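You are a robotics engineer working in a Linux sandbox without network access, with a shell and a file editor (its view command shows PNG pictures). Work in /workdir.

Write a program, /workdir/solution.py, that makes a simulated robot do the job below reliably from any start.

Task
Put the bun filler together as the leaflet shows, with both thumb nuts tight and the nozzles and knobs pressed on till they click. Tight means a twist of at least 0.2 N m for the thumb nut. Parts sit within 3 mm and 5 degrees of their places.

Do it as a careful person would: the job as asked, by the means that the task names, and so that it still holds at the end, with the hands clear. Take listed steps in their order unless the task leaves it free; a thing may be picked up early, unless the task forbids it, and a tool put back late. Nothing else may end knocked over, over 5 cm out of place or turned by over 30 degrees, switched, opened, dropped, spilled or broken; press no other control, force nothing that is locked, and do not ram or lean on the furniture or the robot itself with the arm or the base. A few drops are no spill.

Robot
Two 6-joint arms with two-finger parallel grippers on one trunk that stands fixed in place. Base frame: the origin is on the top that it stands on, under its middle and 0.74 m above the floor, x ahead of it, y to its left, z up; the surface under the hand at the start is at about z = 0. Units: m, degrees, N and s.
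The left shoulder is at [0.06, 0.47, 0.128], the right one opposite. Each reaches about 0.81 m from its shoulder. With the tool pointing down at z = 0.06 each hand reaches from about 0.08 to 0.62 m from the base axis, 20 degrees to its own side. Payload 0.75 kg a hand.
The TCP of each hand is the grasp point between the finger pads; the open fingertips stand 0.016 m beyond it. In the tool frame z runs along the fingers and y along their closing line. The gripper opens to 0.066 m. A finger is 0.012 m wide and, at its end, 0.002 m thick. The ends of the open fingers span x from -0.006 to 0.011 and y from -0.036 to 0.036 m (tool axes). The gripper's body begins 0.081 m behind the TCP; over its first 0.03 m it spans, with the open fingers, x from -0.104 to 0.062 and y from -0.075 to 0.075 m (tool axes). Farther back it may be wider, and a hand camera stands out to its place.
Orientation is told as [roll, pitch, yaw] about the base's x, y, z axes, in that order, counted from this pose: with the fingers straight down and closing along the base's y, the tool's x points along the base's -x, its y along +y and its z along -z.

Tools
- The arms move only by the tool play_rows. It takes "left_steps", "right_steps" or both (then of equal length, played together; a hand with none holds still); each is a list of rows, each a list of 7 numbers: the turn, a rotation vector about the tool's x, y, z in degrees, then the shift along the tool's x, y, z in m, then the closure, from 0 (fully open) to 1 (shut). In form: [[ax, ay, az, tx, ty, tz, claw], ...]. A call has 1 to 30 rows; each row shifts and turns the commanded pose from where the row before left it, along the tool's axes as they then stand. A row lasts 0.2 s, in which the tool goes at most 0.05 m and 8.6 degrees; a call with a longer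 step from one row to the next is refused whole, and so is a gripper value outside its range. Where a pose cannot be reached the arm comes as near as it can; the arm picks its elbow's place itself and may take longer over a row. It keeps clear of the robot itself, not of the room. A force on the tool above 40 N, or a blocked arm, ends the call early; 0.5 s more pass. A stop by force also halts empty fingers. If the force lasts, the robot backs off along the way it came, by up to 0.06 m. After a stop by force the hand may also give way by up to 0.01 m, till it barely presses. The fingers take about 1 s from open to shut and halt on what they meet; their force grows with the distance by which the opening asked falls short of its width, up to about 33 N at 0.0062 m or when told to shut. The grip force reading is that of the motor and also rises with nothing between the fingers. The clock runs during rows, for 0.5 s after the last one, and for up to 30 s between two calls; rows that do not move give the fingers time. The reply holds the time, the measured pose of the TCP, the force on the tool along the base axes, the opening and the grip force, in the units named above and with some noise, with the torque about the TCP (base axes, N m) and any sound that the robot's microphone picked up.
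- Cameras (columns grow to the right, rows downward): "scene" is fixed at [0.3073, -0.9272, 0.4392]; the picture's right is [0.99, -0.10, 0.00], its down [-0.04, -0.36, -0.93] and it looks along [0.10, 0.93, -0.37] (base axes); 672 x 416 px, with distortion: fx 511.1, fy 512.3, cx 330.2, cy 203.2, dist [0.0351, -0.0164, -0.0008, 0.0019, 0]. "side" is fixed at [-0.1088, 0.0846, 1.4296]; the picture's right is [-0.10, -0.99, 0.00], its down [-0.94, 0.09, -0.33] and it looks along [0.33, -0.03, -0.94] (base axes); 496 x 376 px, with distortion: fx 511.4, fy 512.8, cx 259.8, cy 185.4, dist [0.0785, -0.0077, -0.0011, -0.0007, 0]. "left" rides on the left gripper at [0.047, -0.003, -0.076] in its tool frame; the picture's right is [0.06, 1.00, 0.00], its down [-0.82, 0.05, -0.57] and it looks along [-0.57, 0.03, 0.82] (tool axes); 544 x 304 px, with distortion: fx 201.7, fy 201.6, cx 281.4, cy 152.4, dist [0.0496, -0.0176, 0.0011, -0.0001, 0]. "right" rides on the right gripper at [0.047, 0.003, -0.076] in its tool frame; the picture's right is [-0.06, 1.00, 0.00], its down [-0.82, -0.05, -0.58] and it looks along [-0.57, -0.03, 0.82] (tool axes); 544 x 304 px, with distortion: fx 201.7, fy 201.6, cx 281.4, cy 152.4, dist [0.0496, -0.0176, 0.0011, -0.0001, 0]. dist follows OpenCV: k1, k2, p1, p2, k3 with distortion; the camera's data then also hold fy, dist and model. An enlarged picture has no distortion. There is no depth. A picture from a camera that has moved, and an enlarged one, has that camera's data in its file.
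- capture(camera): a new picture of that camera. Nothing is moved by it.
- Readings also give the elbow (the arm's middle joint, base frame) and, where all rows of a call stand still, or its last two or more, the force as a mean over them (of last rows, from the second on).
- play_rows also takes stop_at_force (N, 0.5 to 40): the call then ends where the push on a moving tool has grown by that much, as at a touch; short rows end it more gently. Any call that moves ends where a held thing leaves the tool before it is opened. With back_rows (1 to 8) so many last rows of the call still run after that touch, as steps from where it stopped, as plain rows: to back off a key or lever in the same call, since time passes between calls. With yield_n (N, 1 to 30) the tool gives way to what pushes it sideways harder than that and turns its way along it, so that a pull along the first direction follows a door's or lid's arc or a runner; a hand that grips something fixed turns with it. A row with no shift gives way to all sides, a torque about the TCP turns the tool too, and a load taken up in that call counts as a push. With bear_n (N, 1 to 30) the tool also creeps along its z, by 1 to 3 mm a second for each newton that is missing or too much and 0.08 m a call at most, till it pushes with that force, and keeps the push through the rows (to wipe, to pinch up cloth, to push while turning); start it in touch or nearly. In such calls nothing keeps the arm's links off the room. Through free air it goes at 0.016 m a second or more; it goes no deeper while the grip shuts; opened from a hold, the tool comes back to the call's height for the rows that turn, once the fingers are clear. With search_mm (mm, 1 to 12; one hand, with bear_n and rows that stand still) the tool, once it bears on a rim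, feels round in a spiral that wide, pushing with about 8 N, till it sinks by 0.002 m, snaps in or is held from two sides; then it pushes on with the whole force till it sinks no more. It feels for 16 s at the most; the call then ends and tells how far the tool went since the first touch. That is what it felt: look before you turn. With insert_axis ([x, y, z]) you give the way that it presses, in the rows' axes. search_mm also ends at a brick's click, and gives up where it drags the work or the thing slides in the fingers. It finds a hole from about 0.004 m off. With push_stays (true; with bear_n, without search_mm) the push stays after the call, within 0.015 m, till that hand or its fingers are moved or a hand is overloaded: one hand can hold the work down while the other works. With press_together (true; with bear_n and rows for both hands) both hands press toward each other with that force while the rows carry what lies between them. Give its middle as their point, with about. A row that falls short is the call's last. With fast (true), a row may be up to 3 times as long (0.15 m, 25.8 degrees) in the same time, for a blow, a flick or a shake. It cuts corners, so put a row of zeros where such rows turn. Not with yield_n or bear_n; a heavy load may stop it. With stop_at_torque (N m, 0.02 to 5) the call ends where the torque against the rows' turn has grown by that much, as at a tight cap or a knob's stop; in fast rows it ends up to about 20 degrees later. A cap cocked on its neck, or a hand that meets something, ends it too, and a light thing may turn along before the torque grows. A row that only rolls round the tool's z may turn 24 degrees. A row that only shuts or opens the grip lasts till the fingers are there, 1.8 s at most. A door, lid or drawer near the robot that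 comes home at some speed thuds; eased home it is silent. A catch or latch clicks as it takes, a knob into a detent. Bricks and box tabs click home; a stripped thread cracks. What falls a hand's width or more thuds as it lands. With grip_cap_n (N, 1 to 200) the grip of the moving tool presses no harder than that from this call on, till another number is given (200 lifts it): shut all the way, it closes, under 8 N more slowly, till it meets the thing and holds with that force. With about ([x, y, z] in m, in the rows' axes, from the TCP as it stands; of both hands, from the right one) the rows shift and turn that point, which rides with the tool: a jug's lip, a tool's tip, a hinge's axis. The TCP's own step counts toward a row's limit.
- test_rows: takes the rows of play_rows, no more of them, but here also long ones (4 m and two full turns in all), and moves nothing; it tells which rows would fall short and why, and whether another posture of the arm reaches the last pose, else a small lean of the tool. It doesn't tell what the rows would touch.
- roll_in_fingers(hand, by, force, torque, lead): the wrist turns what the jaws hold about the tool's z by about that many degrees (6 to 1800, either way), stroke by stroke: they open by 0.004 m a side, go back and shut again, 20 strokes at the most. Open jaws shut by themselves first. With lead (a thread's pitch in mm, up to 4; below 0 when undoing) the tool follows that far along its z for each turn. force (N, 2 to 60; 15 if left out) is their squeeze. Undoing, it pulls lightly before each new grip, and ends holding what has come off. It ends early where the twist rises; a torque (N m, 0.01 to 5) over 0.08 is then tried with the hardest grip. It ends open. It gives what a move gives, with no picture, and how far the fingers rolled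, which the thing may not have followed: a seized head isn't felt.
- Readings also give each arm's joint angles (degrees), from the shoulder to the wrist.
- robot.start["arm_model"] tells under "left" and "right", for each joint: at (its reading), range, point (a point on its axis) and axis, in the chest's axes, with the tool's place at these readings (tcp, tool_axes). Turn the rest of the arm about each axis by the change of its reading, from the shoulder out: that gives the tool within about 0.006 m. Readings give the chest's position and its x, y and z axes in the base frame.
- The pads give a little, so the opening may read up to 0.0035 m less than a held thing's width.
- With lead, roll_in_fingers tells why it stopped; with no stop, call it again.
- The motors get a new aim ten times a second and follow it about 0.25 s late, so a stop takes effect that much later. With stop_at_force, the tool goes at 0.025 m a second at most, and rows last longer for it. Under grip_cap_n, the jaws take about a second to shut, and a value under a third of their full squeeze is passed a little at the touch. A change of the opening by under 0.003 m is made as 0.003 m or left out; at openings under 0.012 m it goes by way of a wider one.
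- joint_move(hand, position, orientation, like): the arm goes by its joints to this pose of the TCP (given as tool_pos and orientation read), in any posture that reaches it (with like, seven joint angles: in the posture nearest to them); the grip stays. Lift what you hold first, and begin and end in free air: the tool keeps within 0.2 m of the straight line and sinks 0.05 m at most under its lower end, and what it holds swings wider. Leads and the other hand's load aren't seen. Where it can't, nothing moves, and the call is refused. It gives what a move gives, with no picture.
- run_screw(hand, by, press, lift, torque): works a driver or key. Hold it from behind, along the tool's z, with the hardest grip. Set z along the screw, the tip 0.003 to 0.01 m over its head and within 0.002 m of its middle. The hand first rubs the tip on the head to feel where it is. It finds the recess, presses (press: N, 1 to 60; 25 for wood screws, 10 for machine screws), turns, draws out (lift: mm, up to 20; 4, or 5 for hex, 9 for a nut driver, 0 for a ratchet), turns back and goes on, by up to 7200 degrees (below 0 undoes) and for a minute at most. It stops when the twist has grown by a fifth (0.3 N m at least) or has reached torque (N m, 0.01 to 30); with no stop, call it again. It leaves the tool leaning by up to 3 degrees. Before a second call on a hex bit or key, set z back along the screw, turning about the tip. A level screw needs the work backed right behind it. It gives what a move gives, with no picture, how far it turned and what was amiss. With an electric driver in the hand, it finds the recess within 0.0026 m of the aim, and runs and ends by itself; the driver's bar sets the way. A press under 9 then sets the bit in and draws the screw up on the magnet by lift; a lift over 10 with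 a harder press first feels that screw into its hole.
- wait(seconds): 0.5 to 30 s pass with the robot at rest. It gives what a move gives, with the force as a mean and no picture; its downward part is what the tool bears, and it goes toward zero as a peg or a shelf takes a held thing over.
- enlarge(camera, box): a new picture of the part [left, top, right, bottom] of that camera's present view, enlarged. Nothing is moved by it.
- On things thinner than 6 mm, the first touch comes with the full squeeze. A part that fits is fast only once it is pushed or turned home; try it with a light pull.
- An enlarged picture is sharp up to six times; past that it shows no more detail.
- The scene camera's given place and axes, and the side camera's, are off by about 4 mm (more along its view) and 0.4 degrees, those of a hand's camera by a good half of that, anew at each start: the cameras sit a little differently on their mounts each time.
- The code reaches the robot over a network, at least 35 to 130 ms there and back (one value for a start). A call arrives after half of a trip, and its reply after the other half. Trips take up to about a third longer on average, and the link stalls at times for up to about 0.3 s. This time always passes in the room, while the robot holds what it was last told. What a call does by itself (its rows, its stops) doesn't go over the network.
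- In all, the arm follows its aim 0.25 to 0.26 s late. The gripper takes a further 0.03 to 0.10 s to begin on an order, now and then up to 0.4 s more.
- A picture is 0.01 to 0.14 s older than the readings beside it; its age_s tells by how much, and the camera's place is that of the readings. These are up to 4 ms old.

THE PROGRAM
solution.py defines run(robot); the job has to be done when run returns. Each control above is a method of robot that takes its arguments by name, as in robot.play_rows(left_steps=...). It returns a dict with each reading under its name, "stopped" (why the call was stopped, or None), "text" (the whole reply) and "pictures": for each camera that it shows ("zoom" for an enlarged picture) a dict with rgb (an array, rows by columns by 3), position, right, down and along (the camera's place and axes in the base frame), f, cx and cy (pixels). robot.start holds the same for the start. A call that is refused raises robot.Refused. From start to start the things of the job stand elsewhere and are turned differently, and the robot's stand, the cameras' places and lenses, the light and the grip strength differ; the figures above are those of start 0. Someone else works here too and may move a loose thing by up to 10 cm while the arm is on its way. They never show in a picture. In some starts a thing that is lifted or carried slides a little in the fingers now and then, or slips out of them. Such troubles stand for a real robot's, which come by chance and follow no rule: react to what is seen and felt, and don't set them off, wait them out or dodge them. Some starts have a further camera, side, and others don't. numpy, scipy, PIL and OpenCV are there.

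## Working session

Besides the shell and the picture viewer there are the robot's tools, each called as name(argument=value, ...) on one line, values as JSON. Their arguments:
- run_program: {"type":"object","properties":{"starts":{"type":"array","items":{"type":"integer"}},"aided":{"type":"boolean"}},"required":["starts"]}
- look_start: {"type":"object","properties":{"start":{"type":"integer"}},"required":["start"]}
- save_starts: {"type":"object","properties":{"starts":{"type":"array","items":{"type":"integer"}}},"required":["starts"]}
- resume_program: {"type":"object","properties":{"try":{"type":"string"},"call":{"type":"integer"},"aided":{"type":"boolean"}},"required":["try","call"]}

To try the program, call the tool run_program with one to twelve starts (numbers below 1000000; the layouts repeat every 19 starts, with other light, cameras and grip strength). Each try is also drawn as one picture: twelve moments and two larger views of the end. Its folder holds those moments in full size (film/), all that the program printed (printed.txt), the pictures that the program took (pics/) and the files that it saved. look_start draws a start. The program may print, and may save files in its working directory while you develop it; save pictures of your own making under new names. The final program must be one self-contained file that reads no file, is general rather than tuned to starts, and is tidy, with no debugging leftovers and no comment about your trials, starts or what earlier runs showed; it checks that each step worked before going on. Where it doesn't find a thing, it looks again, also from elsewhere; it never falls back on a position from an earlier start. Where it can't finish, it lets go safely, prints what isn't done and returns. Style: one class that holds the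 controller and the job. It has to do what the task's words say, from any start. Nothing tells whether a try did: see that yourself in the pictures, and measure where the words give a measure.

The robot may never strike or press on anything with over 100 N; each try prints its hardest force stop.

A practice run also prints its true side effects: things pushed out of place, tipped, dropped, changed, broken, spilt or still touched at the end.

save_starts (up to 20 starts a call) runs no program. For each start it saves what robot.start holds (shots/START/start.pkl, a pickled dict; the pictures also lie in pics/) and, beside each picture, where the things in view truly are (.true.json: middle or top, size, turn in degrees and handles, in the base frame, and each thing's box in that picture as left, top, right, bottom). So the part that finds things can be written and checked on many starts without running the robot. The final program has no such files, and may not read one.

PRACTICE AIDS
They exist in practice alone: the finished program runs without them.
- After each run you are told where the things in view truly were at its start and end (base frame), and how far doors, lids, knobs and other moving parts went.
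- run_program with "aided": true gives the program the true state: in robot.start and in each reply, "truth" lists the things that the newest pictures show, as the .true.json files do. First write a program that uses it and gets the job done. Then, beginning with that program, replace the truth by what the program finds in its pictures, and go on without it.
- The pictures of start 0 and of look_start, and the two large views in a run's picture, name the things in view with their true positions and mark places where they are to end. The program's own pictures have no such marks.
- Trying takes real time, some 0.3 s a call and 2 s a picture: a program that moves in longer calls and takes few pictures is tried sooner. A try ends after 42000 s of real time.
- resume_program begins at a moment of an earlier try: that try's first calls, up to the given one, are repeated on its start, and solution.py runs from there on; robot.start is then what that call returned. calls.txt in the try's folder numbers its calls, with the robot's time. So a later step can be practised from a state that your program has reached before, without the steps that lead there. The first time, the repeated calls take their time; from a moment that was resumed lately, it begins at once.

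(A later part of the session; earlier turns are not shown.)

```bash
cd /workdir && ls && wc -l src/* && cat src/build.sh && cat src/a_geometry* src/b_parts*
```

```text
__pycache__
dev
lg
mont.py
pics
runs
shots
solution.py
src
start0
v
  329 src/a_geometry.py
  116 src/b_parts.py
    2 src/build.sh
  241 src/c_vision.py
  226 src/d_motion.py
  140 src/e_looking.py
   96 src/f_searching.py
   97 src/g_planning.py
  419 src/h_handling.py
 1666 total
#!/bin/bash
cd /workdir/src; cat [a-y]_*.py > ../dev/core.py
"""Puts the bun filler together with two arms and their hand cameras.

Every part is a geometric model whose outline is fitted to the edges in a picture.  The filler's
base is the calibration target for the arms, and each part is lined up with its seat by measuring
both of them in the same picture.  Lengths are in metres unless a table says millimetres.
"""
import re
from types import SimpleNamespace as Record

import cv2
import numpy as np
from scipy.sparse.csgraph import dijkstra
from scipy.spatial import ConvexHull
from scipy.spatial.transform import Rotation

MM = 0.001
DEG = np.pi / 180
X, Y, Z = range(3)
HANDS = ("left", "right")


# ---------------------------------------------------------------- poses (4 x 4, may be stacked)

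def pose(axes=np.eye(3), place=(0, 0, 0)):
    axes, place = np.asarray(axes, float), np.asarray(place, float)
    T = np.zeros(np.broadcast_shapes(axes.shape[:-2], place.shape[:-1]) + (4, 4))
    T[..., :3, :3], T[..., :3, 3], T[..., 3, 3] = axes, place, 1
    return T


def shift(x, y, z):
    return pose(place=np.stack(np.broadcast_arrays(x, y, z), -1))


def spin(axis, angle):
    i, j = (axis + 1) % 3, (axis + 2) % 3
    T = np.tile(np.eye(4), np.shape(angle) + (1, 1))
    T[..., i, i] = T[..., j, j] = np.cos(angle)
    T[..., j, i], T[..., i, j] = np.sin(angle), -np.sin(angle)
    return T


def inverse(T):
    axes = np.swapaxes(T[..., :3, :3], -1, -2)
    return pose(axes, -(axes @ T[..., :3, 3:])[..., 0])


def moved(T, points):
    return points @ np.swapaxes(T[..., :3, :3], -1, -2) + T[..., None, :3, 3]


def twist(x):
    """The pose of a shift and a rotation vector."""
    x = np.asarray(x, float)
    return pose(Rotation.from_rotvec(x[..., 3:]).as_matrix(), x[..., :3])


def untwist(T):
    return np.concatenate([T[..., :3, 3], Rotation.from_matrix(T[..., :3, :3]).as_rotvec()], -1)


def adjoint(T):
    """Carries a small twist from the frame T into the frame that T is given in."""
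    axes = T[:3, :3]
    return np.block([[axes, np.cross(T[:3, 3], axes.T).T], [np.zeros((3, 3)), axes]])


def doubt(millimetres, degrees, frame=np.eye(4)):
    """Covariance of a pose that is uncertain by so much along and about the axes of frame."""
    root = adjoint(frame) * np.r_[np.ones(3) * millimetres * MM, np.ones(3) * degrees * DEG]
    return root @ root.T


def length(v):
    return np.linalg.norm(v, axis=-1)


def unit(v):
    return v / np.maximum(length(v), 1e-12)[..., None]


def heading(T):
    return np.arctan2(T[Y, X], T[X, X])


def lift(height):
    return shift(0, 0, height)


def grid(low, high, step):
    """Points on the table between two corners."""
    x, y = np.meshgrid(*(np.arange(a, b, step) for a, b in zip(low, high)))
    return np.c_[x.ravel(), y.ravel(), 0 * x.ravel()]


# ---------------------------------------------------------------- the arms

SHOULDER = {"left": np.array([0.06, 0.47, 0.128]), "right": np.array([0.06, -0.47, 0.128])}
UPPER_ARM, FOREARM, HAND_LENGTH, ELBOW_BEND = 0.30585, 0.3, 0.1997, 11.227 * DEG
JOINT_LOW = np.array([-150, -95, 22, -110, 12, -168]) * DEG
JOINT_HIGH = np.array([150, 66, 168, 110, 121, 168]) * DEG
JOINT_STIFFNESS = np.array([43, 265, 227, 10.4, 37, 10.4])
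DOWN = spin(Y, np.pi)


def arm_frames(hand, q):
    """The elbow, the wrist and the tool at these joint angles."""
    q = np.moveaxis(np.asarray(q), -1, 0)
    elbow = (pose(place=SHOULDER[hand]) @ spin(Z, q[0]) @ spin(Y, q[1] + ELBOW_BEND)
             @ shift(0, 0, UPPER_ARM) @ spin(Y, q[2] - ELBOW_BEND))
    wrist = elbow @ shift(0, 0, FOREARM) @ spin(Z, q[3]) @ spin(Y, q[4])
    return elbow, wrist, wrist @ spin(Z, q[5]) @ shift(0, 0, HAND_LENGTH)


def tool_at(hand, q):
    return arm_frames(hand, q)[2]


def joints_for(hand, T):
    """Joint angles for a tool pose; out of reach, those of the stretched arm."""
    w = T[..., :3, 3] - T[..., :3, Z] * HAND_LENGTH - SHOULDER[hand]
    waist = np.arctan2(w[..., Y], w[..., X])
    cosine = ((w * w).sum(-1) - UPPER_ARM ** 2 - FOREARM ** 2) / (2 * UPPER_ARM * FOREARM)
    bend = np.arccos(np.clip(cosine, -1, 1))
    lean = (np.arctan2(length(w[..., :2]), w[..., Z])
            - np.arctan2(FOREARM * np.sin(bend), UPPER_ARM + FOREARM * np.cos(bend)))
    M = spin(Y, -lean - bend) @ spin(Z, -waist) @ T
    return np.stack([waist, lean - ELBOW_BEND, bend + ELBOW_BEND,
                     np.arctan2(M[..., Y, Z], M[..., X, Z]), np.arccos(np.clip(M[..., Z, Z], -1, 1)),
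                     np.arctan2(M[..., Z, Y], -M[..., Z, X])], -1)


def joint_room(q):
    """How far the tightest joint is from the end of its usable range."""
    return np.minimum(q - JOINT_LOW, JOINT_HIGH - q).min(-1)


def joint_lag(hand, q, direction):
    """How far gravity and friction leave each joint from its command after it moved that way."""
    wrist = arm_frames(hand, q)[1]
    reach = length(wrist[..., :2, 3] - SHOULDER[hand][:2])[..., None]
    sag = np.array([0, 0, 0.15, 0, 0, 0]) + reach * np.array([0, 2.1, 0, 0, 0, 0])
    friction = np.array([0.09, 0.3, 0.36, 0.15, 0.22, 0.13]) + reach * np.array([0, 1.65, 0, 0, 0, 0])
    return (sag - friction * direction) * DEG


def joint_give(hand, q, point):
    """How far each joint's command has to run ahead for the tool's point to push down with 1 N."""
    heights = tool_at(hand, q + 1e-4 * np.eye(7, 6))[:, Z] @ np.r_[point, 1]
    return (heights[6] - heights[:6]) / 1e-4 / JOINT_STIFFNESS


# ---------------------------------------------------------------- shapes
#
# A shape has edges(eye) -> points, tangents, normals and weights of the edges that show from the
# eye; hides(eye, points); distance(points); and skin, points spread over its surface.

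def solid(skin, **methods):
    box = np.stack(np.meshgrid(*np.c_[skin.min(0), skin.max(0)]), -1).reshape(-1, 3)
    return Record(skin=skin, box=box, **methods)


def lathe(profile, at=(0, 0, 0), step=1.5):
    """A body of revolution; profile is (radius, height) in mm, up its outside and back down."""
    at, rz, step = np.array(at) * MM, np.array(profile, float) * MM, step * MM
    run = np.diff(rz, axis=0)
    size = length(run)
    normal = np.c_[run[:, 1], -run[:, 0]] / size[:, None]
    closed = np.allclose(rz[0], rz[-1])
    radius, low, high = rz[:, 0].max(), rz[:, 1].min(), rz[:, 1].max()

    def circle(r, z, count):
        angle = (np.arange(count) + 0.37) * 2 * np.pi / count
        return np.c_[r * np.cos(angle), r * np.sin(angle), np.full(count, z)]

    rims = []
    for i, (r, z) in enumerate(rz[:-1] if closed else rz):
        a, b = (i - 1) % len(run) if closed else max(i - 1, 0), min(i, len(run) - 1)
        if r > 0:
            count = int(np.clip(2 * np.pi * r / step, 16, 90))
            sharp = min(size[a], size[b]) > 1.6 * MM and (a == b or normal[a] @ normal[b] < 0.9)
            convex = a != b and normal[a, 0] * normal[b, 1] > normal[a, 1] * normal[b, 0]
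            rims.append((circle(r, z, count), np.cross((0, 0, 1), circle(1, 0, count)),
                         circle(*normal[a], count), circle(*normal[b], count),
                         np.full(count, 0.6 * sharp), np.full(count, 1.0 * convex)))
    rim, tangent, before, after, crease, ridge = map(np.concatenate, zip(*rims))
    walls = np.flatnonzero((normal[:, 0] > 0.2) & (size > 2 * MM))
    side = np.concatenate([np.linspace(0, 1, n, endpoint=False) + 0.5 / n + i
                           for i in walls for n in [int(np.clip(size[i] / step, 2, 30))]])
    side_normal = normal[side.astype(int)]
    side = rz[side.astype(int)] + run[side.astype(int)] * (side % 1)[:, None]
    drums = np.array([(rz[i:i + 2, 0].max(), rz[i:i + 2, 1].mean(), run[i, 1] / 2)
                      for i in np.flatnonzero(run[:, 1] > 1.1 * MM)])

    def edges(eye):
        eye = eye - at
        one, other = ((eye - rim) * before).sum(1) > 0, ((eye - rim) * after).sum(1) > 0
        found = [(rim, tangent, unit(before + after), np.where(one & other, crease, ridge * (one | other)))]
        (r, z), (nr, nz) = side.T, side_normal.T
        cosine = (r - nz * (eye[Z] - z) / nr) / (length(eye[:2]) + 1e-9)
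        for sign in (1, -1):
            angle = np.arctan2(eye[Y], eye[X]) + sign * np.arccos(np.clip(cosine, -1, 1))
            c, s = np.cos(angle), np.sin(angle)
            found.append((np.c_[r * c, r * s, z], np.c_[-nz * c, -nz * s, nr],
                          np.c_[nr * c, nr * s, nz], 1.0 * (np.abs(cosine) < 1)))
        points, *rest = map(np.concatenate, zip(*found))
        return points + at, *rest

    def hides(eye, points):
        rays, eye = points - eye, eye - at
        middle = np.array([0, 0, (low + high) / 2]) - eye
        nearest = rays * np.clip(rays @ middle / (rays * rays).sum(1), 0, 1)[:, None]
        hidden = length(nearest - middle) < np.hypot(radius, (high - low) / 2) + MM
        rays = rays[hidden]
        (r0, z0), dr, dz = rz[:-1].T, run[:, 0], np.where(run[:, 1] == 0, 1e-6, run[:, 1])
        m0, m1 = r0 * dz + dr * (eye[Z] - z0), dr * rays[:, 2:]
        a = dz ** 2 * (rays[:, :2] ** 2).sum(1)[:, None] - m1 * m1 + 1e-30
        b = dz ** 2 * (rays[:, :2] @ eye[:2])[:, None] - m0 * m1
        square = b * b - a * (dz ** 2 * (eye[:2] @ eye[:2]) - m0 * m0)
        t = (np.sqrt(np.maximum(square, 0)) * np.array([-1, 1])[:, None, None] - b) / a
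        u = (eye[Z] + t * rays[:, 2:] - z0) / dz
        hidden[hidden] = ((square >= 0) & (t > 0) & (t < 1) & (u >= 0) & (u <= 1)).any((0, 2))
        return hidden

    def distance(points):
        out = length(points[..., :2] - at[:2])[..., None] - drums[:, 0]
        up = np.abs(points[..., 2:] - at[Z] - drums[:, 1]) - drums[:, 2]
        outside = np.hypot(np.maximum(out, 0), np.maximum(up, 0))
        return (outside + np.minimum(np.maximum(out, up), 0)).min(-1)

    pitch = 3 * step
    skin = [circle(r, z, max(int(2 * np.pi * r / pitch), 6)) for i in range(len(run))
            for n in [int(size[i] / pitch) + 1] for r, z in rz[i] + run[i] * (np.arange(n)[:, None] + 0.5) / n]
    return solid(np.vstack(skin) + at, edges=edges, hides=hides, distance=distance)


def slab(size, at=(0, 0, 0), holes=(), step=2.5, rounding=0):
    """A box standing on at, with upright holes (x, radius) along its middle; all in mm."""
    half, holes, rounding = np.array(size) * MM / 2, np.array(holes).reshape(-1, 2) * MM, rounding * MM
    middle, axes = np.array(at) * MM + (0, 0, half[Z]), np.eye(3)
    lines = []
    for i, j, k in ((X, Y, Z), (Y, Z, X), (Z, X, Y)):
        count = int(np.clip(size[i] / step, 2, 90))
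        along = axes[i] * half[i] * (2 * np.arange(count)[:, None] + 1 - count) / count
        for a in (axes[j], -axes[j]):
            for b in (axes[k], -axes[k]):
                lines.append(np.broadcast_arrays(along + (a + b) * half, axes[i], a, b))
    for x, r in holes:
        angle = np.linspace(0, 2 * np.pi, int(np.clip(4 * r / MM, 16, 60)), endpoint=False)
        out = np.c_[np.cos(angle), np.sin(angle), 0 * angle]
        for b in (axes[Z], -axes[Z]):
            lines.append(np.broadcast_arrays(r * out + b * half + (x, 0, 0), np.cross(b, out), -out, b))
    rim, tangent, before, after = map(np.concatenate, zip(*lines))
    rim = rim + middle

    def edges(eye):
        one, other = ((eye - rim) * before).sum(1), ((eye - rim) * after).sum(1)
        both = (one > 0) & (other > 0)
        grazing = np.abs(other)[:, None] * before + np.abs(one)[:, None] * after
        normal = unit(np.where(both[:, None], before + after, grazing))
        weight = np.where(both, 0.12 if rounding else 0.4, (one > 0) | (other > 0))
        return rim + rounding * (normal - before - after), tangent, normal, weight

    def hides(eye, points):
        rays, eye, core = points - eye + 1e-12, eye - middle, half - rounding / 3
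        a, b = (-core - eye) / rays, (core - eye) / rays
        enter, leave = np.minimum(a, b).max(1), np.minimum(np.maximum(a, b).min(1), 1)
        hidden = (enter < leave) & (leave > 0)
        for x, r in holes:
            hidden &= np.any([length(eye[:2] + t[:, None] * rays[:, :2] - (x, 0)) > r for t in (enter, leave)], 0)
        return hidden

    def distance(points):
        out = np.abs(points - middle) - half
        return length(np.maximum(out, 0)) + np.minimum(out.max(-1), 0)

    grid = [np.linspace(-h, h, int(h / step / MM / 1.5) + 2) for h in half]
    skin = np.stack(np.meshgrid(*grid), -1).reshape(-1, 3)
    keep = np.isclose(np.abs(skin), half).any(1)
    for x, r in holes:
        keep &= length(skin[:, :2] - (x, 0)) > r
    return solid(skin[keep] + middle, edges=edges, hides=hides, distance=distance)


def hull(corners, margin=1.0):
    """A convex body (mm) that only hides things and takes up room."""
    corners = np.array(corners, float) * MM
    body = ConvexHull(corners)
    planes = np.unique(body.equations.round(6), axis=0)
    normal, offset = planes[:, :3], planes[:, 3]

    def hides(eye, points):
        slope, gap = (points - eye) @ normal.T + 1e-12, margin * MM - offset - normal @ eye
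        enter = np.where(slope < 0, gap / slope, 0).max(1)
        return enter < np.where(slope > 0, gap / slope, 1).min(1).clip(max=1)

    def distance(points):
        return (points @ normal.T + offset).max(-1)

    weights = np.array([(i, j, 12 - i - j) for i in range(13) for j in range(13 - i)]) / 12
    cloud = np.vstack([corners[body.vertices], (weights @ corners[body.simplices]).reshape(-1, 3)])
    skin = []
    while len(cloud):
        skin.append(cloud[0])
        cloud = cloud[length(cloud - cloud[0]) > 3 * MM + 0.14 * length(cloud[0])]
    return solid(np.array(skin), hides=hides, distance=distance)


def placed(shape, T):
    """A shape as one of several that are fitted to a picture together."""
    back, axes = inverse(T), T[:3, :3].T

    def edges(eye):
        points, tangents, normals, weights = shape.edges(moved(back, eye[None])[0])
        return moved(T, points), tangents @ axes, normals @ axes, weights

    def hides(eye, points):
        return shape.hides(moved(back, eye[None])[0], moved(back, points))

    return Record(edges=edges, hides=hides)


def wires(*lines):
    """Straight edges (mm) that always show."""
    ends = np.array(lines) * MM
    run = ends[:, 1] - ends[:, 0]
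    points = (ends[:, 0] + run * np.linspace(0.1, 0.9, 14)[:, None, None]).reshape(-1, 3)
    found = points, np.tile(unit(run), (14, 1)), 0 * points, np.ones(len(points))
    return Record(edges=lambda eye: found, hides=lambda eye, points: np.zeros(len(points), bool))


# ---------------------------------------------------------------- the gripper (tool frame, mm)

FULL_OPENING = 0.066
GRIP = shift(3.3 * MM, 0, 12 * MM)
FINGER = hull([(8.4, y, 15.9) for y in (0, 1.5)] + [(-1.4, y, 15.6) for y in (0, 1.5)]
              + [(29, 6, -46), (29, 23, -48), (24, 7, -59), (24, 26, -59), (-23, 6, -50), (-23, 24, -50)]
              + [(x, y, -72) for x in (-22, 20) for y in (8, 26)])
OPEN_FINGERTIPS = [wires(*[[(x, side * (33 + y), z) for x, y, z in line] for side in (1, -1) for line in (
    ((8.4, 0, 15.9), (-1.4, 0, 15.6)), ((-1.4, 0, 15.6), (-8.97, 1.9, -8)), ((8.4, 2.18, 15.9), (13.89, 10, -8)))])]
GRIPPER_BODY = np.vstack([hull([(x, y, z) for x in xs for y in ys for z in zs]).skin for xs, ys, zs in (
    ((-32, 32), (-75, 75), (-76, -100)), ((32, 62), (-10, 10), (-68, -95)),
    ((-105, -32), (-23, 23), (-83, -135)), ((-32, 32), (-32, 32), (-100, -215)))])
STANDS = ([lathe([(115, 0), (115, 25), (75, 25), (75, 190), (0, 190)], (60, y, 0), 9) for y in (470, -470)]
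          + [lathe([(48, 0), (48, 90), (32, 90), (32, 220), (0, 220)], step=9)])


def finger_poses(opening):
    return [shift(0, side * opening / 2, 0) @ np.diag([1, side, 1, 1]) for side in (1, -1)]


def hand_points(opening):
    return np.vstack([moved(T, FINGER.skin) for T in finger_poses(opening)] + [GRIPPER_BODY])


# ---------------------------------------------------------------- the filler (mm)

DECK = 36
INLETS = [(34, 17.5), (88, 17.5)]
OUTLETS = [(34, -38.5), (88, -38.5)]
STUDS = [(-24, 17.5), (146, 17.5)]
HOPPER = (-111.4, 5.4)
BASE = ([slab((328, 123.1, 32), (0.2, 0, 4), step=4, rounding=1.5)]
        + [lathe([(13.2, 0), (13.2, 7.2), (11.25, 7.2), (11.25, 0)], (*at, DECK)) for at in INLETS + OUTLETS]
        + [lathe([(11.45, 0), (11.45, 7.2), (3.6, 7.2), (3.6, 31), (2.9, 32), (0, 32)], (*at, DECK)) for at in STUDS]
        + [lathe([(20, 0), (20, 8), (49.7, 40), (49.7, 115.2), (47.4, 115.2), (47.4, 42), (0, 8)],
                 (*HOPPER, DECK), step=3)])
BASE_FEATURES = np.array([(x, y, DECK) for x in (-40, 165) for y in (-62, 62)]) * MM

TABLE = (0.03, -0.56), (0.72, 0.58)
ELBOW_ROOM, CLUTTER_HEIGHT = 0.12, 0.11
LEAFLET_LEAN = spin(Y, -60 * DEG)
LEAFLET_BOARD = [slab((300, 420, 3), (150, 0, -3), step=6)]
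LEAFLET_ROOM = [hull([(x, y, z) for x, z in ((0, 0), (150, 262), (188, 0)) for y in (-212, 212)], 4)]


def kind(name, colour, shape, grip, width, rests=(0, 90, 180), turned=True, scope=1, top=None):
    """A kind of part.

    It is gripped grip mm above its foot, where it is width mm wide.  It can rest on a table with its
    axis leaning by so many degrees, the likeliest first.  A scope over 1 asks for a less enlarged picture.  A part
    that may sit tight has a top: the opening and the height at which fingertips can press on it.
    """
    leans = spin(Y, np.array(rests) * DEG)
    middle = shape.box.mean(0)
    stances = pose(place=-moved(leans, middle[None])[:, 0] * (1, 1, 0)) @ leans
    return Record(name=name, colour=colour, shapes=[shape], skin=shape.skin, grip=grip * MM, width=width * MM,
                  turned=turned, height=2 * middle[Z], frame=middle + (shape.box - middle) * scope,
                  top=top and np.array(top) * MM,
                  stances=lift(-moved(stances, shape.skin)[..., Z].min(1)) @ stances,
                  holds=lift(grip * MM) @ spin(Y, -np.arange(-175, 181, 5) * DEG) @ DOWN @ inverse(GRIP))


VALVE = lathe([(0, 0), (9.4, 0), (9.9, 0.5), (9.9, 8), (5.9, 8), (5.9, 21), (4.9, 22), (0, 22)], step=1)
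KINDS = {k.name: k for k in (
    kind("inlet valve", "red", VALVE, 16, 11.8, (0, 107, 180), top=(0, 22)),
    kind("outlet valve", "blue", VALVE, 16, 11.8, (0, 107, 180), top=(0, 22)),
    kind("barrel", "grey", lathe([(14.4, 0), (23, 0), (23, 7), (18.5, 7), (18.5, 69), (17.5, 70), (14.4, 70),
                                  (14.4, 0)]), 52, 37, (0, 94.2, 180)),
    kind("clamp plate", "green", slab((200, 56, 9), holes=[(-85, 5), (-27, 19.5), (27, 19.5), (85, 5)]),
         6.5, 56, (0,), turned=False),
    kind("thumb nut", "yellow", lathe([(4.25, 0), (10, 0), (10, 8.3), (13.6, 8.3), (13.6, 20.7), (12.5, 22),
                                       (4.25, 22), (4.25, 0)], step=1), 16, 27.6, scope=3),
    kind("piston", "grey", lathe([(0, 0), (13.9, 0), (13.9, 12.5), (7, 12.5), (7, 63.5), (4, 63.5), (4, 87),
                                  (3, 88), (0, 88)]), 55, 14, (0, 97.6), top=(0, 88)),
    kind("rod guide", "yellow", lathe([(7.5, 0), (13.7, 0), (13.7, 6), (18.4, 6), (18.4, 16), (7.5, 16),
                                       (7.5, 0)]), 12, 36.8, top=(23, 16)),
    kind("push bar", "black", slab((100, 26, 14), holes=[(-27, 5), (27, 5)]), 8, 26, (0,), turned=False),
    kind("knob", "red", lathe([(0, 11), (4, 11), (4, 0), (10.4, 0), (10.4, 14.7), (7, 18), (0, 18)], step=1),
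         9.5, 20.8, top=(0, 18)),
    kind("nozzle", "grey", lathe([(0, 24), (14.3, 24), (14.3, 0), (17.9, 0), (17.9, 27), (5.9, 35), (3.4, 35),
                                  (2.9, 68), (0, 68)]), 16, 35.8, (90, 0, 110.3), top=(14, 34)),
    kind("lid", "grey", lathe([(0, 0), (47, 0), (47, 7.5), (52, 7.5), (52, 11), (10.5, 11), (11.9, 33.6),
                               (10, 36), (0, 36)], step=2.5), 23, 22.6, (0,), top=(0, 36)),
)}


def steps(name, places, height, gate, over=0, finish="set", mate=None):
    """Steps of the leaflet, in mm above the table: the part's foot ends at height, has a narrow
    fit to find at gate and has to be brought in above over.  The mate is the part that it meets."""
    return [Record(kind=KINDS[name], seat=shift(x * MM, y * MM, height * MM), finish=finish, mate=mate,
                   gate=(gate - height) * MM, over=(max(over, gate) - height) * MM) for x, y in places]


MIDDLE = [tuple(np.mean(INLETS, 0))]
STEPS = (steps("inlet valve", INLETS, DECK, 44) + steps("outlet valve", OUTLETS, DECK, 44)
         + steps("barrel", INLETS, DECK, 44, 58)
         + steps("clamp plate", MIDDLE, 43, 106, mate="barrel")
         + steps("thumb nut", STUDS, 52, 68, finish="screw")
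         + steps("piston", INLETS, 64, 106, mate="barrel")
         + steps("rod guide", INLETS, 100, 127.5, 152, mate="piston")
         + steps("push bar", MIDDLE, 127.5, 152, mate="piston")
         + steps("knob", INLETS, 141.5, 152, finish="click", mate="piston")
         + steps("nozzle", OUTLETS, DECK, 44, 58, finish="click")
         + steps("lid", [HOPPER], 143.5, 151))
THREAD_PITCH, THREAD_LENGTH, TIGHT = 1.25 * MM, 8 * MM, 0.3
ROLLING_GRIP, ROLLING_LEAN = shift(1.5 * MM, 0, 12 * MM), np.cos(23 * DEG)
ATTEMPTS = 7


def swung(tool, seat, angles):
    """Tool poses that turn a nut clockwise by the angles: by a mere roll, unless the tool leans far."""
    if -tool[Z, Z] > ROLLING_LEAN:
        return tool @ spin(Z, angles)
    return seat @ spin(Z, -angles) @ inverse(seat) @ tool
```

```bash
cd /workdir && cat src/d_motion* src/g_planning*
```

```text
# ---------------------------------------------------------------- the controller and the job

class BunFillerAssembler:

    def __init__(self, robot):
        self.robot = robot
        self.reply = robot.start
        self.arms = {}
        for hand in HANDS:
            q = joints_for(hand, self.read_pose(hand))
            self.arms[hand] = Record(command=tool_at(hand, q - 0.7 * joint_lag(hand, q, 0)), claw=0.0,
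                                     mount=inverse(self.read_pose(hand)) @ camera_pose(robot.start["pictures"][hand]),
                                     offset=np.zeros(6), direction=np.zeros(6), droop=np.zeros(6),
                                     drift=np.zeros(2), held=None, hold=None, move=None)
        self.base = self.leaflet = self.area = self.last_seen = self.hand = None
        self.things = []
        self.clicked = False
        self.random = np.random.default_rng(0)

    # ------------------------------------------------------------ readings

    def read_pose(self, hand):
        axes = Rotation.from_euler("xyz", self.reply[hand + "_orientation"], degrees=True).as_matrix()
        return pose(axes, self.reply[hand + "_tool_pos"]) @ DOWN

    def joints(self, hand):
        return joints_for(hand, self.read_pose(hand)) + self.arms[hand].offset

    def tool(self, hand):
        return tool_at(hand, self.joints(hand))

    def opening(self, hand):
        return self.reply[hand + "_gripper_width"]

    def held_pose(self, hand):
        return self.tool(hand) @ self.arms[hand].hold

    def tip(self, hand):
        """The point of the tool that leads: the foot of what it holds, else the grip."""
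        arm = self.arms[hand]
        return (arm.hold if arm.held else GRIP)[:3, 3]

    # ------------------------------------------------------------ moving

    def play(self, hand, commands, rest=1, **options):
        """Sends the tool through these commanded poses.  True if nothing stopped it."""
        arm, rows = self.arms[hand], []
        for target in commands:
            step = untwist(inverse(arm.command) @ target)
            most = (23 if length(step[:5]) < 1e-6 else 8.4) * DEG
            for pieces in range(int(max(length(step[:3]) / 0.048, length(step[3:]) / most)) + 1, 0, -1):
                step = untwist(inverse(arm.command) @ target) / pieces
                turn, way = (step[3:] / DEG).round(2), step[:3].round(4)
                rows.append([*turn, *way, arm.claw])
                arm.command = arm.command @ twist(np.r_[way, turn * DEG])
        rows = np.array(rows + [[0] * 6 + [arm.claw]] * rest, float).tolist()
        for first in range(0, len(rows), 30):
            self.reply = self.robot.play_rows(**{hand + "_steps": rows[first:first + 30]}, **options)
            for sound in re.findall("snap|click|pop", str(self.reply.get("heard"))):
                self.clicked = sound != "pop"
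            if self.reply["stopped"]:
                arm.command, arm.direction = self.read_pose(hand), np.zeros(6)
                if arm.held:
                    self.check_hold(hand)
                return False
        return True

    def follow(self, hand, postures, push=0, **options):
        """Goes through true joint angles, leading each joint by what friction holds back.

        With a push (N), the joints are also led by what they give when the tool bears down so hard.
        """
        arm, before, commands = self.arms[hand], self.joints(hand), []
        for q, force in zip(postures, np.broadcast_to(push, len(postures))):
            arm.direction = np.clip(arm.direction + (q - before) / (0.1 * DEG), -1, 1)
            give = joint_give(hand, q, self.tip(hand))
            if force:
                arm.direction = np.where(np.abs(give) > 0.03 * DEG, np.sign(give), arm.direction)
            commands.append(q - arm.offset - arm.droop - joint_lag(hand, q, arm.direction) + force * give)
            before = q
        return self.play(hand, shift(*-arm.drift, 0) @ tool_at(hand, commands), **options)

    def drive(self, hand, path, speed=1.0, free=True, **options):
        """Follows a path of joint angles smoothly; in free air it learns from where it ends."""
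        arm = self.arms[hand]
        path = np.vstack([self.joints(hand), path])
        tools = tool_at(hand, path)
        steps = untwist(inverse(tools[:-1]) @ tools[1:])
        cost = np.maximum(length(steps[:, :3]) / 0.04, length(steps[:, 3:]) / (7.5 * DEG)) / speed
        clock = np.r_[0, np.cumsum(cost + 1e-9)]
        count = int(clock[-1] + 1.2 * min(np.sqrt(clock[-1]), 2) + 0.8) or 1
        pace = np.minimum(np.minimum(np.arange(count) + 1, (count - np.arange(count)) * 0.6), 2)
        times = np.cumsum(pace) / pace.sum() * clock[-1]
        if not self.follow(hand, np.transpose([np.interp(times, clock, joint) for joint in path.T]), **options):
            return False
        if free:
            miss = (self.tool(hand) - tools[-1])[:3] @ np.r_[self.tip(hand), 1]
            lever = max(length((tools[-1, :3, 3] - SHOULDER[hand])[:2]), 0.35)
            arm.drift = np.clip(arm.drift + 0.5 * miss[:2].clip(-4 * MM, 4 * MM), -8 * MM, 8 * MM)
            arm.droop[1] = np.clip(arm.droop[1] - 0.6 * miss[Z].clip(-6 * MM, 6 * MM) / lever, -1 * DEG, 1.2 * DEG)
        return True

    @staticmethod
    def line(hand, start, end):
        """Joint angles along the straight way between two tool poses."""
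        step = untwist(inverse(start) @ end)
        count = int(max(length(step[:3]) / 0.008, length(step[3:]) / (4 * DEG))) + 1
        return joints_for(hand, start @ twist(np.outer(np.arange(1, count + 1) / count, step)))

    def glide(self, hand, target, speed=0.4, **options):
        return self.drive(hand, self.line(hand, self.tool(hand), target), speed, **options)

    def settle(self, hand, target, within, tries=5):
        """Glides to a pose and trims it until the tip is within so many mm, across and up."""
        for _ in range(tries):
            if not self.glide(hand, target):
                return False
            miss = (self.tool(hand) - target)[:3] @ np.r_[self.tip(hand), 1] / MM
            if length(miss[:2]) < within[0] and abs(miss[Z]) < within[1]:
                return True
        return False

    def roll(self, hand, angle, pace=22 * DEG, **options):
        """Turns the last joint alone, so that the others, held by friction, keep their place."""
        angles = np.linspace(0, angle, int(abs(angle) / pace) + 2)[1:]
        return self.play(hand, self.arms[hand].command @ spin(Z, angles), 0, **options)

    def set_opening(self, hand, opening, rest=1):
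        self.arms[hand].claw = float(np.clip(1 - opening / FULL_OPENING, 0, 1))
        return self.play(hand, [], rest)

    # ------------------------------------------------------------ keeping clear

    def pose_of(self, thing):
        return self.base @ thing.pose if thing.state == "seated" else thing.pose

    def bodies(self, without=()):
        """Everything known to stand on the table, as (shapes, pose)."""
        found = [(thing.kind.shapes, self.pose_of(thing)) for thing in self.things
                 if thing.state != "held" and not any(thing is other for other in without)]
        found += [(STANDS, np.eye(4))]
        found += [(BASE, self.base)] if self.base is not None else []
        return found + ([(LEAFLET_ROOM, self.leaflet)] if self.leaflet is not None else [])

    def gaps(self, cloud, without=(), far=0.04):
        """How far each point is from all that stands on the table, up to far."""
        gap = np.full(cloud.shape[:-1], far)
        flat = cloud.reshape(-1, 3)
        low, high = flat.min(0, initial=np.inf) - far, flat.max(0, initial=-np.inf) + far
        for shapes, T in self.bodies(without):
            for shape in shapes:
                corners = moved(T, shape.box)
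                if (corners.min(0) < high).all() and (corners.max(0) > low).all():
                    near = ((cloud > corners.min(0) - far) & (cloud < corners.max(0) + far)).all(-1)
                    gap[near] = np.minimum(gap[near], shape.distance(moved(inverse(T), cloud[near])))
        return gap

    def outside(self, points):
        """How far points lie outside the area where the job's things were found; other things may stand there."""
        if self.area is None:
            return np.zeros(points.shape[:-1])
        return (points[..., :2] @ self.area.equations[:, :2].T + self.area.equations[:, 2]).max(-1)

    def clearance(self, hand, q, points, without=()):
        """For each posture, the least gap between the room and the forearm or the tool's points."""
        elbow, wrist, tool = arm_frames(hand, q)
        share = np.linspace(0, 0.6, 5)[:, None]
        forearm = wrist[:, None, :3, 3] * (1 - share) + elbow[:, None, :3, 3] * share
        cloud = moved(tool, points)
        return np.min([self.gaps(cloud, without).min(1), cloud[:, points[:, Z] < -0.04, Z].min(1),
                       np.maximum(ELBOW_ROOM - self.outside(cloud), cloud[..., Z] - CLUTTER_HEIGHT).min(1),
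                       self.gaps(forearm, without, 0.08).min(1) - 0.04], 0)

    def carried_points(self, hand):
        arm = self.arms[hand]
        points = hand_points(self.opening(hand))
        return np.vstack([points, moved(arm.hold, arm.held.kind.skin[::3])]) if arm.held else points

    def raised(self, hand, T, height):
        """Postures that take the tool straight up to height, drawn in where the arm is too short."""
        up = shift(0, 0, np.linspace(0, max(height - T[Z, 3], 0), 8)[1:]) @ T
        wrist = up[:, :3, 3] - up[:, :3, Z] * HAND_LENGTH - SHOULDER[hand]
        reach = max(length(T[:3, 3] - T[:3, Z] * HAND_LENGTH - SHOULDER[hand]), 0.58)
        excess = length(wrist[:, :2]) - np.sqrt(np.maximum(reach ** 2 - wrist[:, Z] ** 2, 0))
        up[:, :2, 3] -= unit(wrist[:, :2]) * np.maximum(excess, 0)[:, None]
        return np.clip(joints_for(hand, up), JOINT_LOW - 4 * DEG, JOINT_HIGH + 4 * DEG)

    def travel(self, hand, goal, without=()):
        """Takes the tool to a pose by the shortest of several ways that is clear."""
        self.hand, other = hand, HANDS[hand == "left"]
        if length(self.tool(other)[:2, 3] - self.home(other)[:2, 3]) > 0.05:
            self.move_clear(other, self.home(other))
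        self.move_clear(hand, goal, without)

    def move_clear(self, hand, goal, without=()):
        start, points = self.tool(hand), self.carried_points(hand)
        first, last = self.joints(hand), joints_for(hand, goal)
        ways = [[first, last]]
        for via in ([], [joints_for(hand, self.home(hand))]):
            for height in (0.14, 0.2, 0.26, 0.32)[2 * len(via):]:
                ways.append([first, *self.raised(hand, start, height), *via,
                             *self.raised(hand, goal, height)[::-1], last])
        best = None
        for way in map(np.array, ways):
            run = np.r_[0, np.cumsum((np.abs(np.diff(way, axis=0)) * (0.6, 0.6, 0.4, 0.2, 0.2, 0.1)).max(1) + 1e-9)]
            at = np.linspace(0, run[-1], int(run[-1] / 0.012) + 2)
            path = np.transpose([np.interp(at, run, joint) for joint in way.T])
            gap = self.clearance(hand, path, points, without)
            low = moved(tool_at(hand, path), points)[..., Z].min(1)
            short = 0
            for have, want in ((gap, 0.025), (low, 0.04)):
                need = np.minimum(0.6 * have[0] + 0.12 * at, 0.6 * have[-1] + 0.12 * at[::-1]).clip(max=want)
                short = max(short, (need - have)[1:].max())
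            if best is None or short < best[0] - MM:
                best = short, path
            if short <= 0:
                break
        if not self.drive(hand, best[1][1:], 0.8 if self.arms[hand].held else 1.0):
            raise RuntimeError(f"the {hand} arm was stopped on its way")

    @staticmethod
    def home(hand):
        side = np.sign(SHOULDER[hand][Y])
        return shift(0.29, 0.38 * side, 0.27) @ spin(Z, -20 * DEG * side) @ DOWN

    # ------------------------------------------------------------ choosing grasps
    #
    # A site is a pose of the part, with the heights that it is lifted through there.  A hold is a
    # hand and the angle between that hand and the part's axis; it stays the same during a move.

    @staticmethod
    def site(kind, place, heights=(0, 0.025), care=1.0, swing=0):
        turns = np.arange(0, 360, 15 if kind.turned else 180) * DEG
        tools = place @ spin(Z, turns)[:, None] @ kind.holds
        tilt = np.arctan2(-tools[..., Z, X], -tools[..., Z, Z]) / DEG
        usable = (tilt > -43) & (tilt < 53) & (np.abs(tools[..., Z, Y]) < 0.1)
        ways = lift(np.array(heights))
        costs = np.full((2, *usable.shape), np.inf)
        for cost, hand in zip(costs, HANDS):
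            q = joints_for(hand, ways[:, None] @ tools[usable])
            strain = (np.maximum(62 - q[..., 2].min(0) / DEG, 0) / 18) ** 2
            strain = care * (strain + (np.where(tilt[usable] < 0, 1.5, 1) * (tilt[usable] - 3) / 22) ** 2)
            strain += np.maximum(8 - joint_room(q).min(0) / DEG, 0) ** 2 / 25
            strain += ((np.abs(q[..., 5]).max(0) + swing) / 2.4) ** 4
            cost[usable] = np.where(joint_room(q).min(0) > 1 * DEG, 1 + strain, np.inf)
        return Record(place=place, tools=tools, ways=ways, swing=np.unique([-swing, 0, swing]), costs=costs, checked={})

    def best_grasp(self, thing, site, hold):
        """The cost and the tool pose of the best way to have that hold at that site."""
        side, lean = divmod(hold, len(thing.kind.holds))
        costs, hand = site.costs[side, :, lean], HANDS[side]
        points = hand_points(min(thing.kind.width + 0.012, FULL_OPENING))
        best = np.inf, None
        for turn in np.argsort(costs):
            if costs[turn] >= best[0]:
                break
            tools = (site.ways[:, None] @ swung(site.tools[turn, lean], site.place, site.swing)).reshape(-1, 4, 4)
            gap = self.clearance(hand, joints_for(hand, tools), points, [thing]).min()
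            if gap > 1.5 * MM and moved(tools[0], points)[:, Z].min() > 0.8 * MM:
                cost = costs[turn] + (max(0.014 - gap, 0) / 0.007) ** 2
                best = min(best, (cost, site.tools[turn, lean]), key=lambda option: option[0])
        return best

    def free_places(self, thing, stance, count=14):
        """Poses, well spread over the table, where the thing could be put down with room around it."""
        kind = thing.kind
        turns = np.arange(0, 360 if kind.turned else 180, 30) if stance[Z, Z] ** 2 < 0.9 or not kind.turned else [0]
        spots = grid((0.13, -0.4), (0.5, 0.41), 0.025)
        spots = spots[self.outside(spots) < -0.01]
        places = pose(place=spots)[:, None] @ spin(Z, np.array(turns) * DEG) @ stance
        outline = kind.skin[::len(kind.skin) // 40]
        room = self.gaps(moved(places, outline), [thing], 0.06).min(-1)
        merit = np.minimum(room.max(1), 0.05) - 0.1 * length(spots - (0.26, 0, 0))
        found = []
        for _ in range(count):
            best = merit.argmax()
            found += list(places[best, room[best] > max(0.016, min(room[best].max() - 0.01, 0.035))])
            merit[length(spots - spots[best]) < 0.07] = -np.inf
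        return found

    def seat_site(self, step):
        heights = np.linspace(0, step.over + 0.022, 4)
        return self.site(step.kind, self.base @ step.seat, heights, 1.5 if step.finish == "set" else 2,
                         17 * DEG * (step.finish == "screw"))

    def plan(self, thing, step):
        """The first move on the cheapest way to the seat, straight or by way of the table."""
        kind = thing.kind
        sites = [self.site(kind, thing.pose, (0, 0.025, 0.05)), self.seat_site(step)]
        best = self.cheapest_way(thing, sites)
        if best is None or best.cost > 6.5:
            nearness = kind.stances[:, Z, Z] - thing.pose[Z, Z]
            sites += [self.site(kind, place) for stance in kind.stances[nearness > -0.1]
                      for place in self.free_places(thing, stance)]
            best = self.cheapest_way(thing, sites)
        return best

    def cheapest_way(self, thing, sites):
        count = len(sites)
        costs = np.array([site.costs.min(1).ravel() for site in sites])
        while True:
            for number, site in enumerate(sites):
                for hold, (cost, _) in site.checked.items():
                    costs[number, hold] = cost
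            graph = np.zeros((count + costs.shape[1],) * 2)
            graph[:count, count:] = np.where(np.isfinite(costs), costs, 0)
            total, after = dijkstra(graph, directed=False, indices=1, return_predecessors=True)
            if not np.isfinite(total[0]):
                return None
            way = [0]
            while way[-1] != 1:
                way.append(after[way[-1]])
            links = [(sites[min(pair)], max(pair) - count) for pair in zip(way, way[1:])]
            if all(hold in site.checked for site, hold in links):
                (source, hold), (target, _) = links[:2]
                return Record(thing=thing, cost=total[0], hand=HANDS[hold // len(thing.kind.holds)], hold=hold,
                              take=source.checked[hold][1], put=target.checked[hold][1],
                              place=None if target is sites[1] else target.place)
            for site, hold in links:
                if hold not in site.checked:
                    site.checked[hold] = self.best_grasp(thing, site, hold)
```

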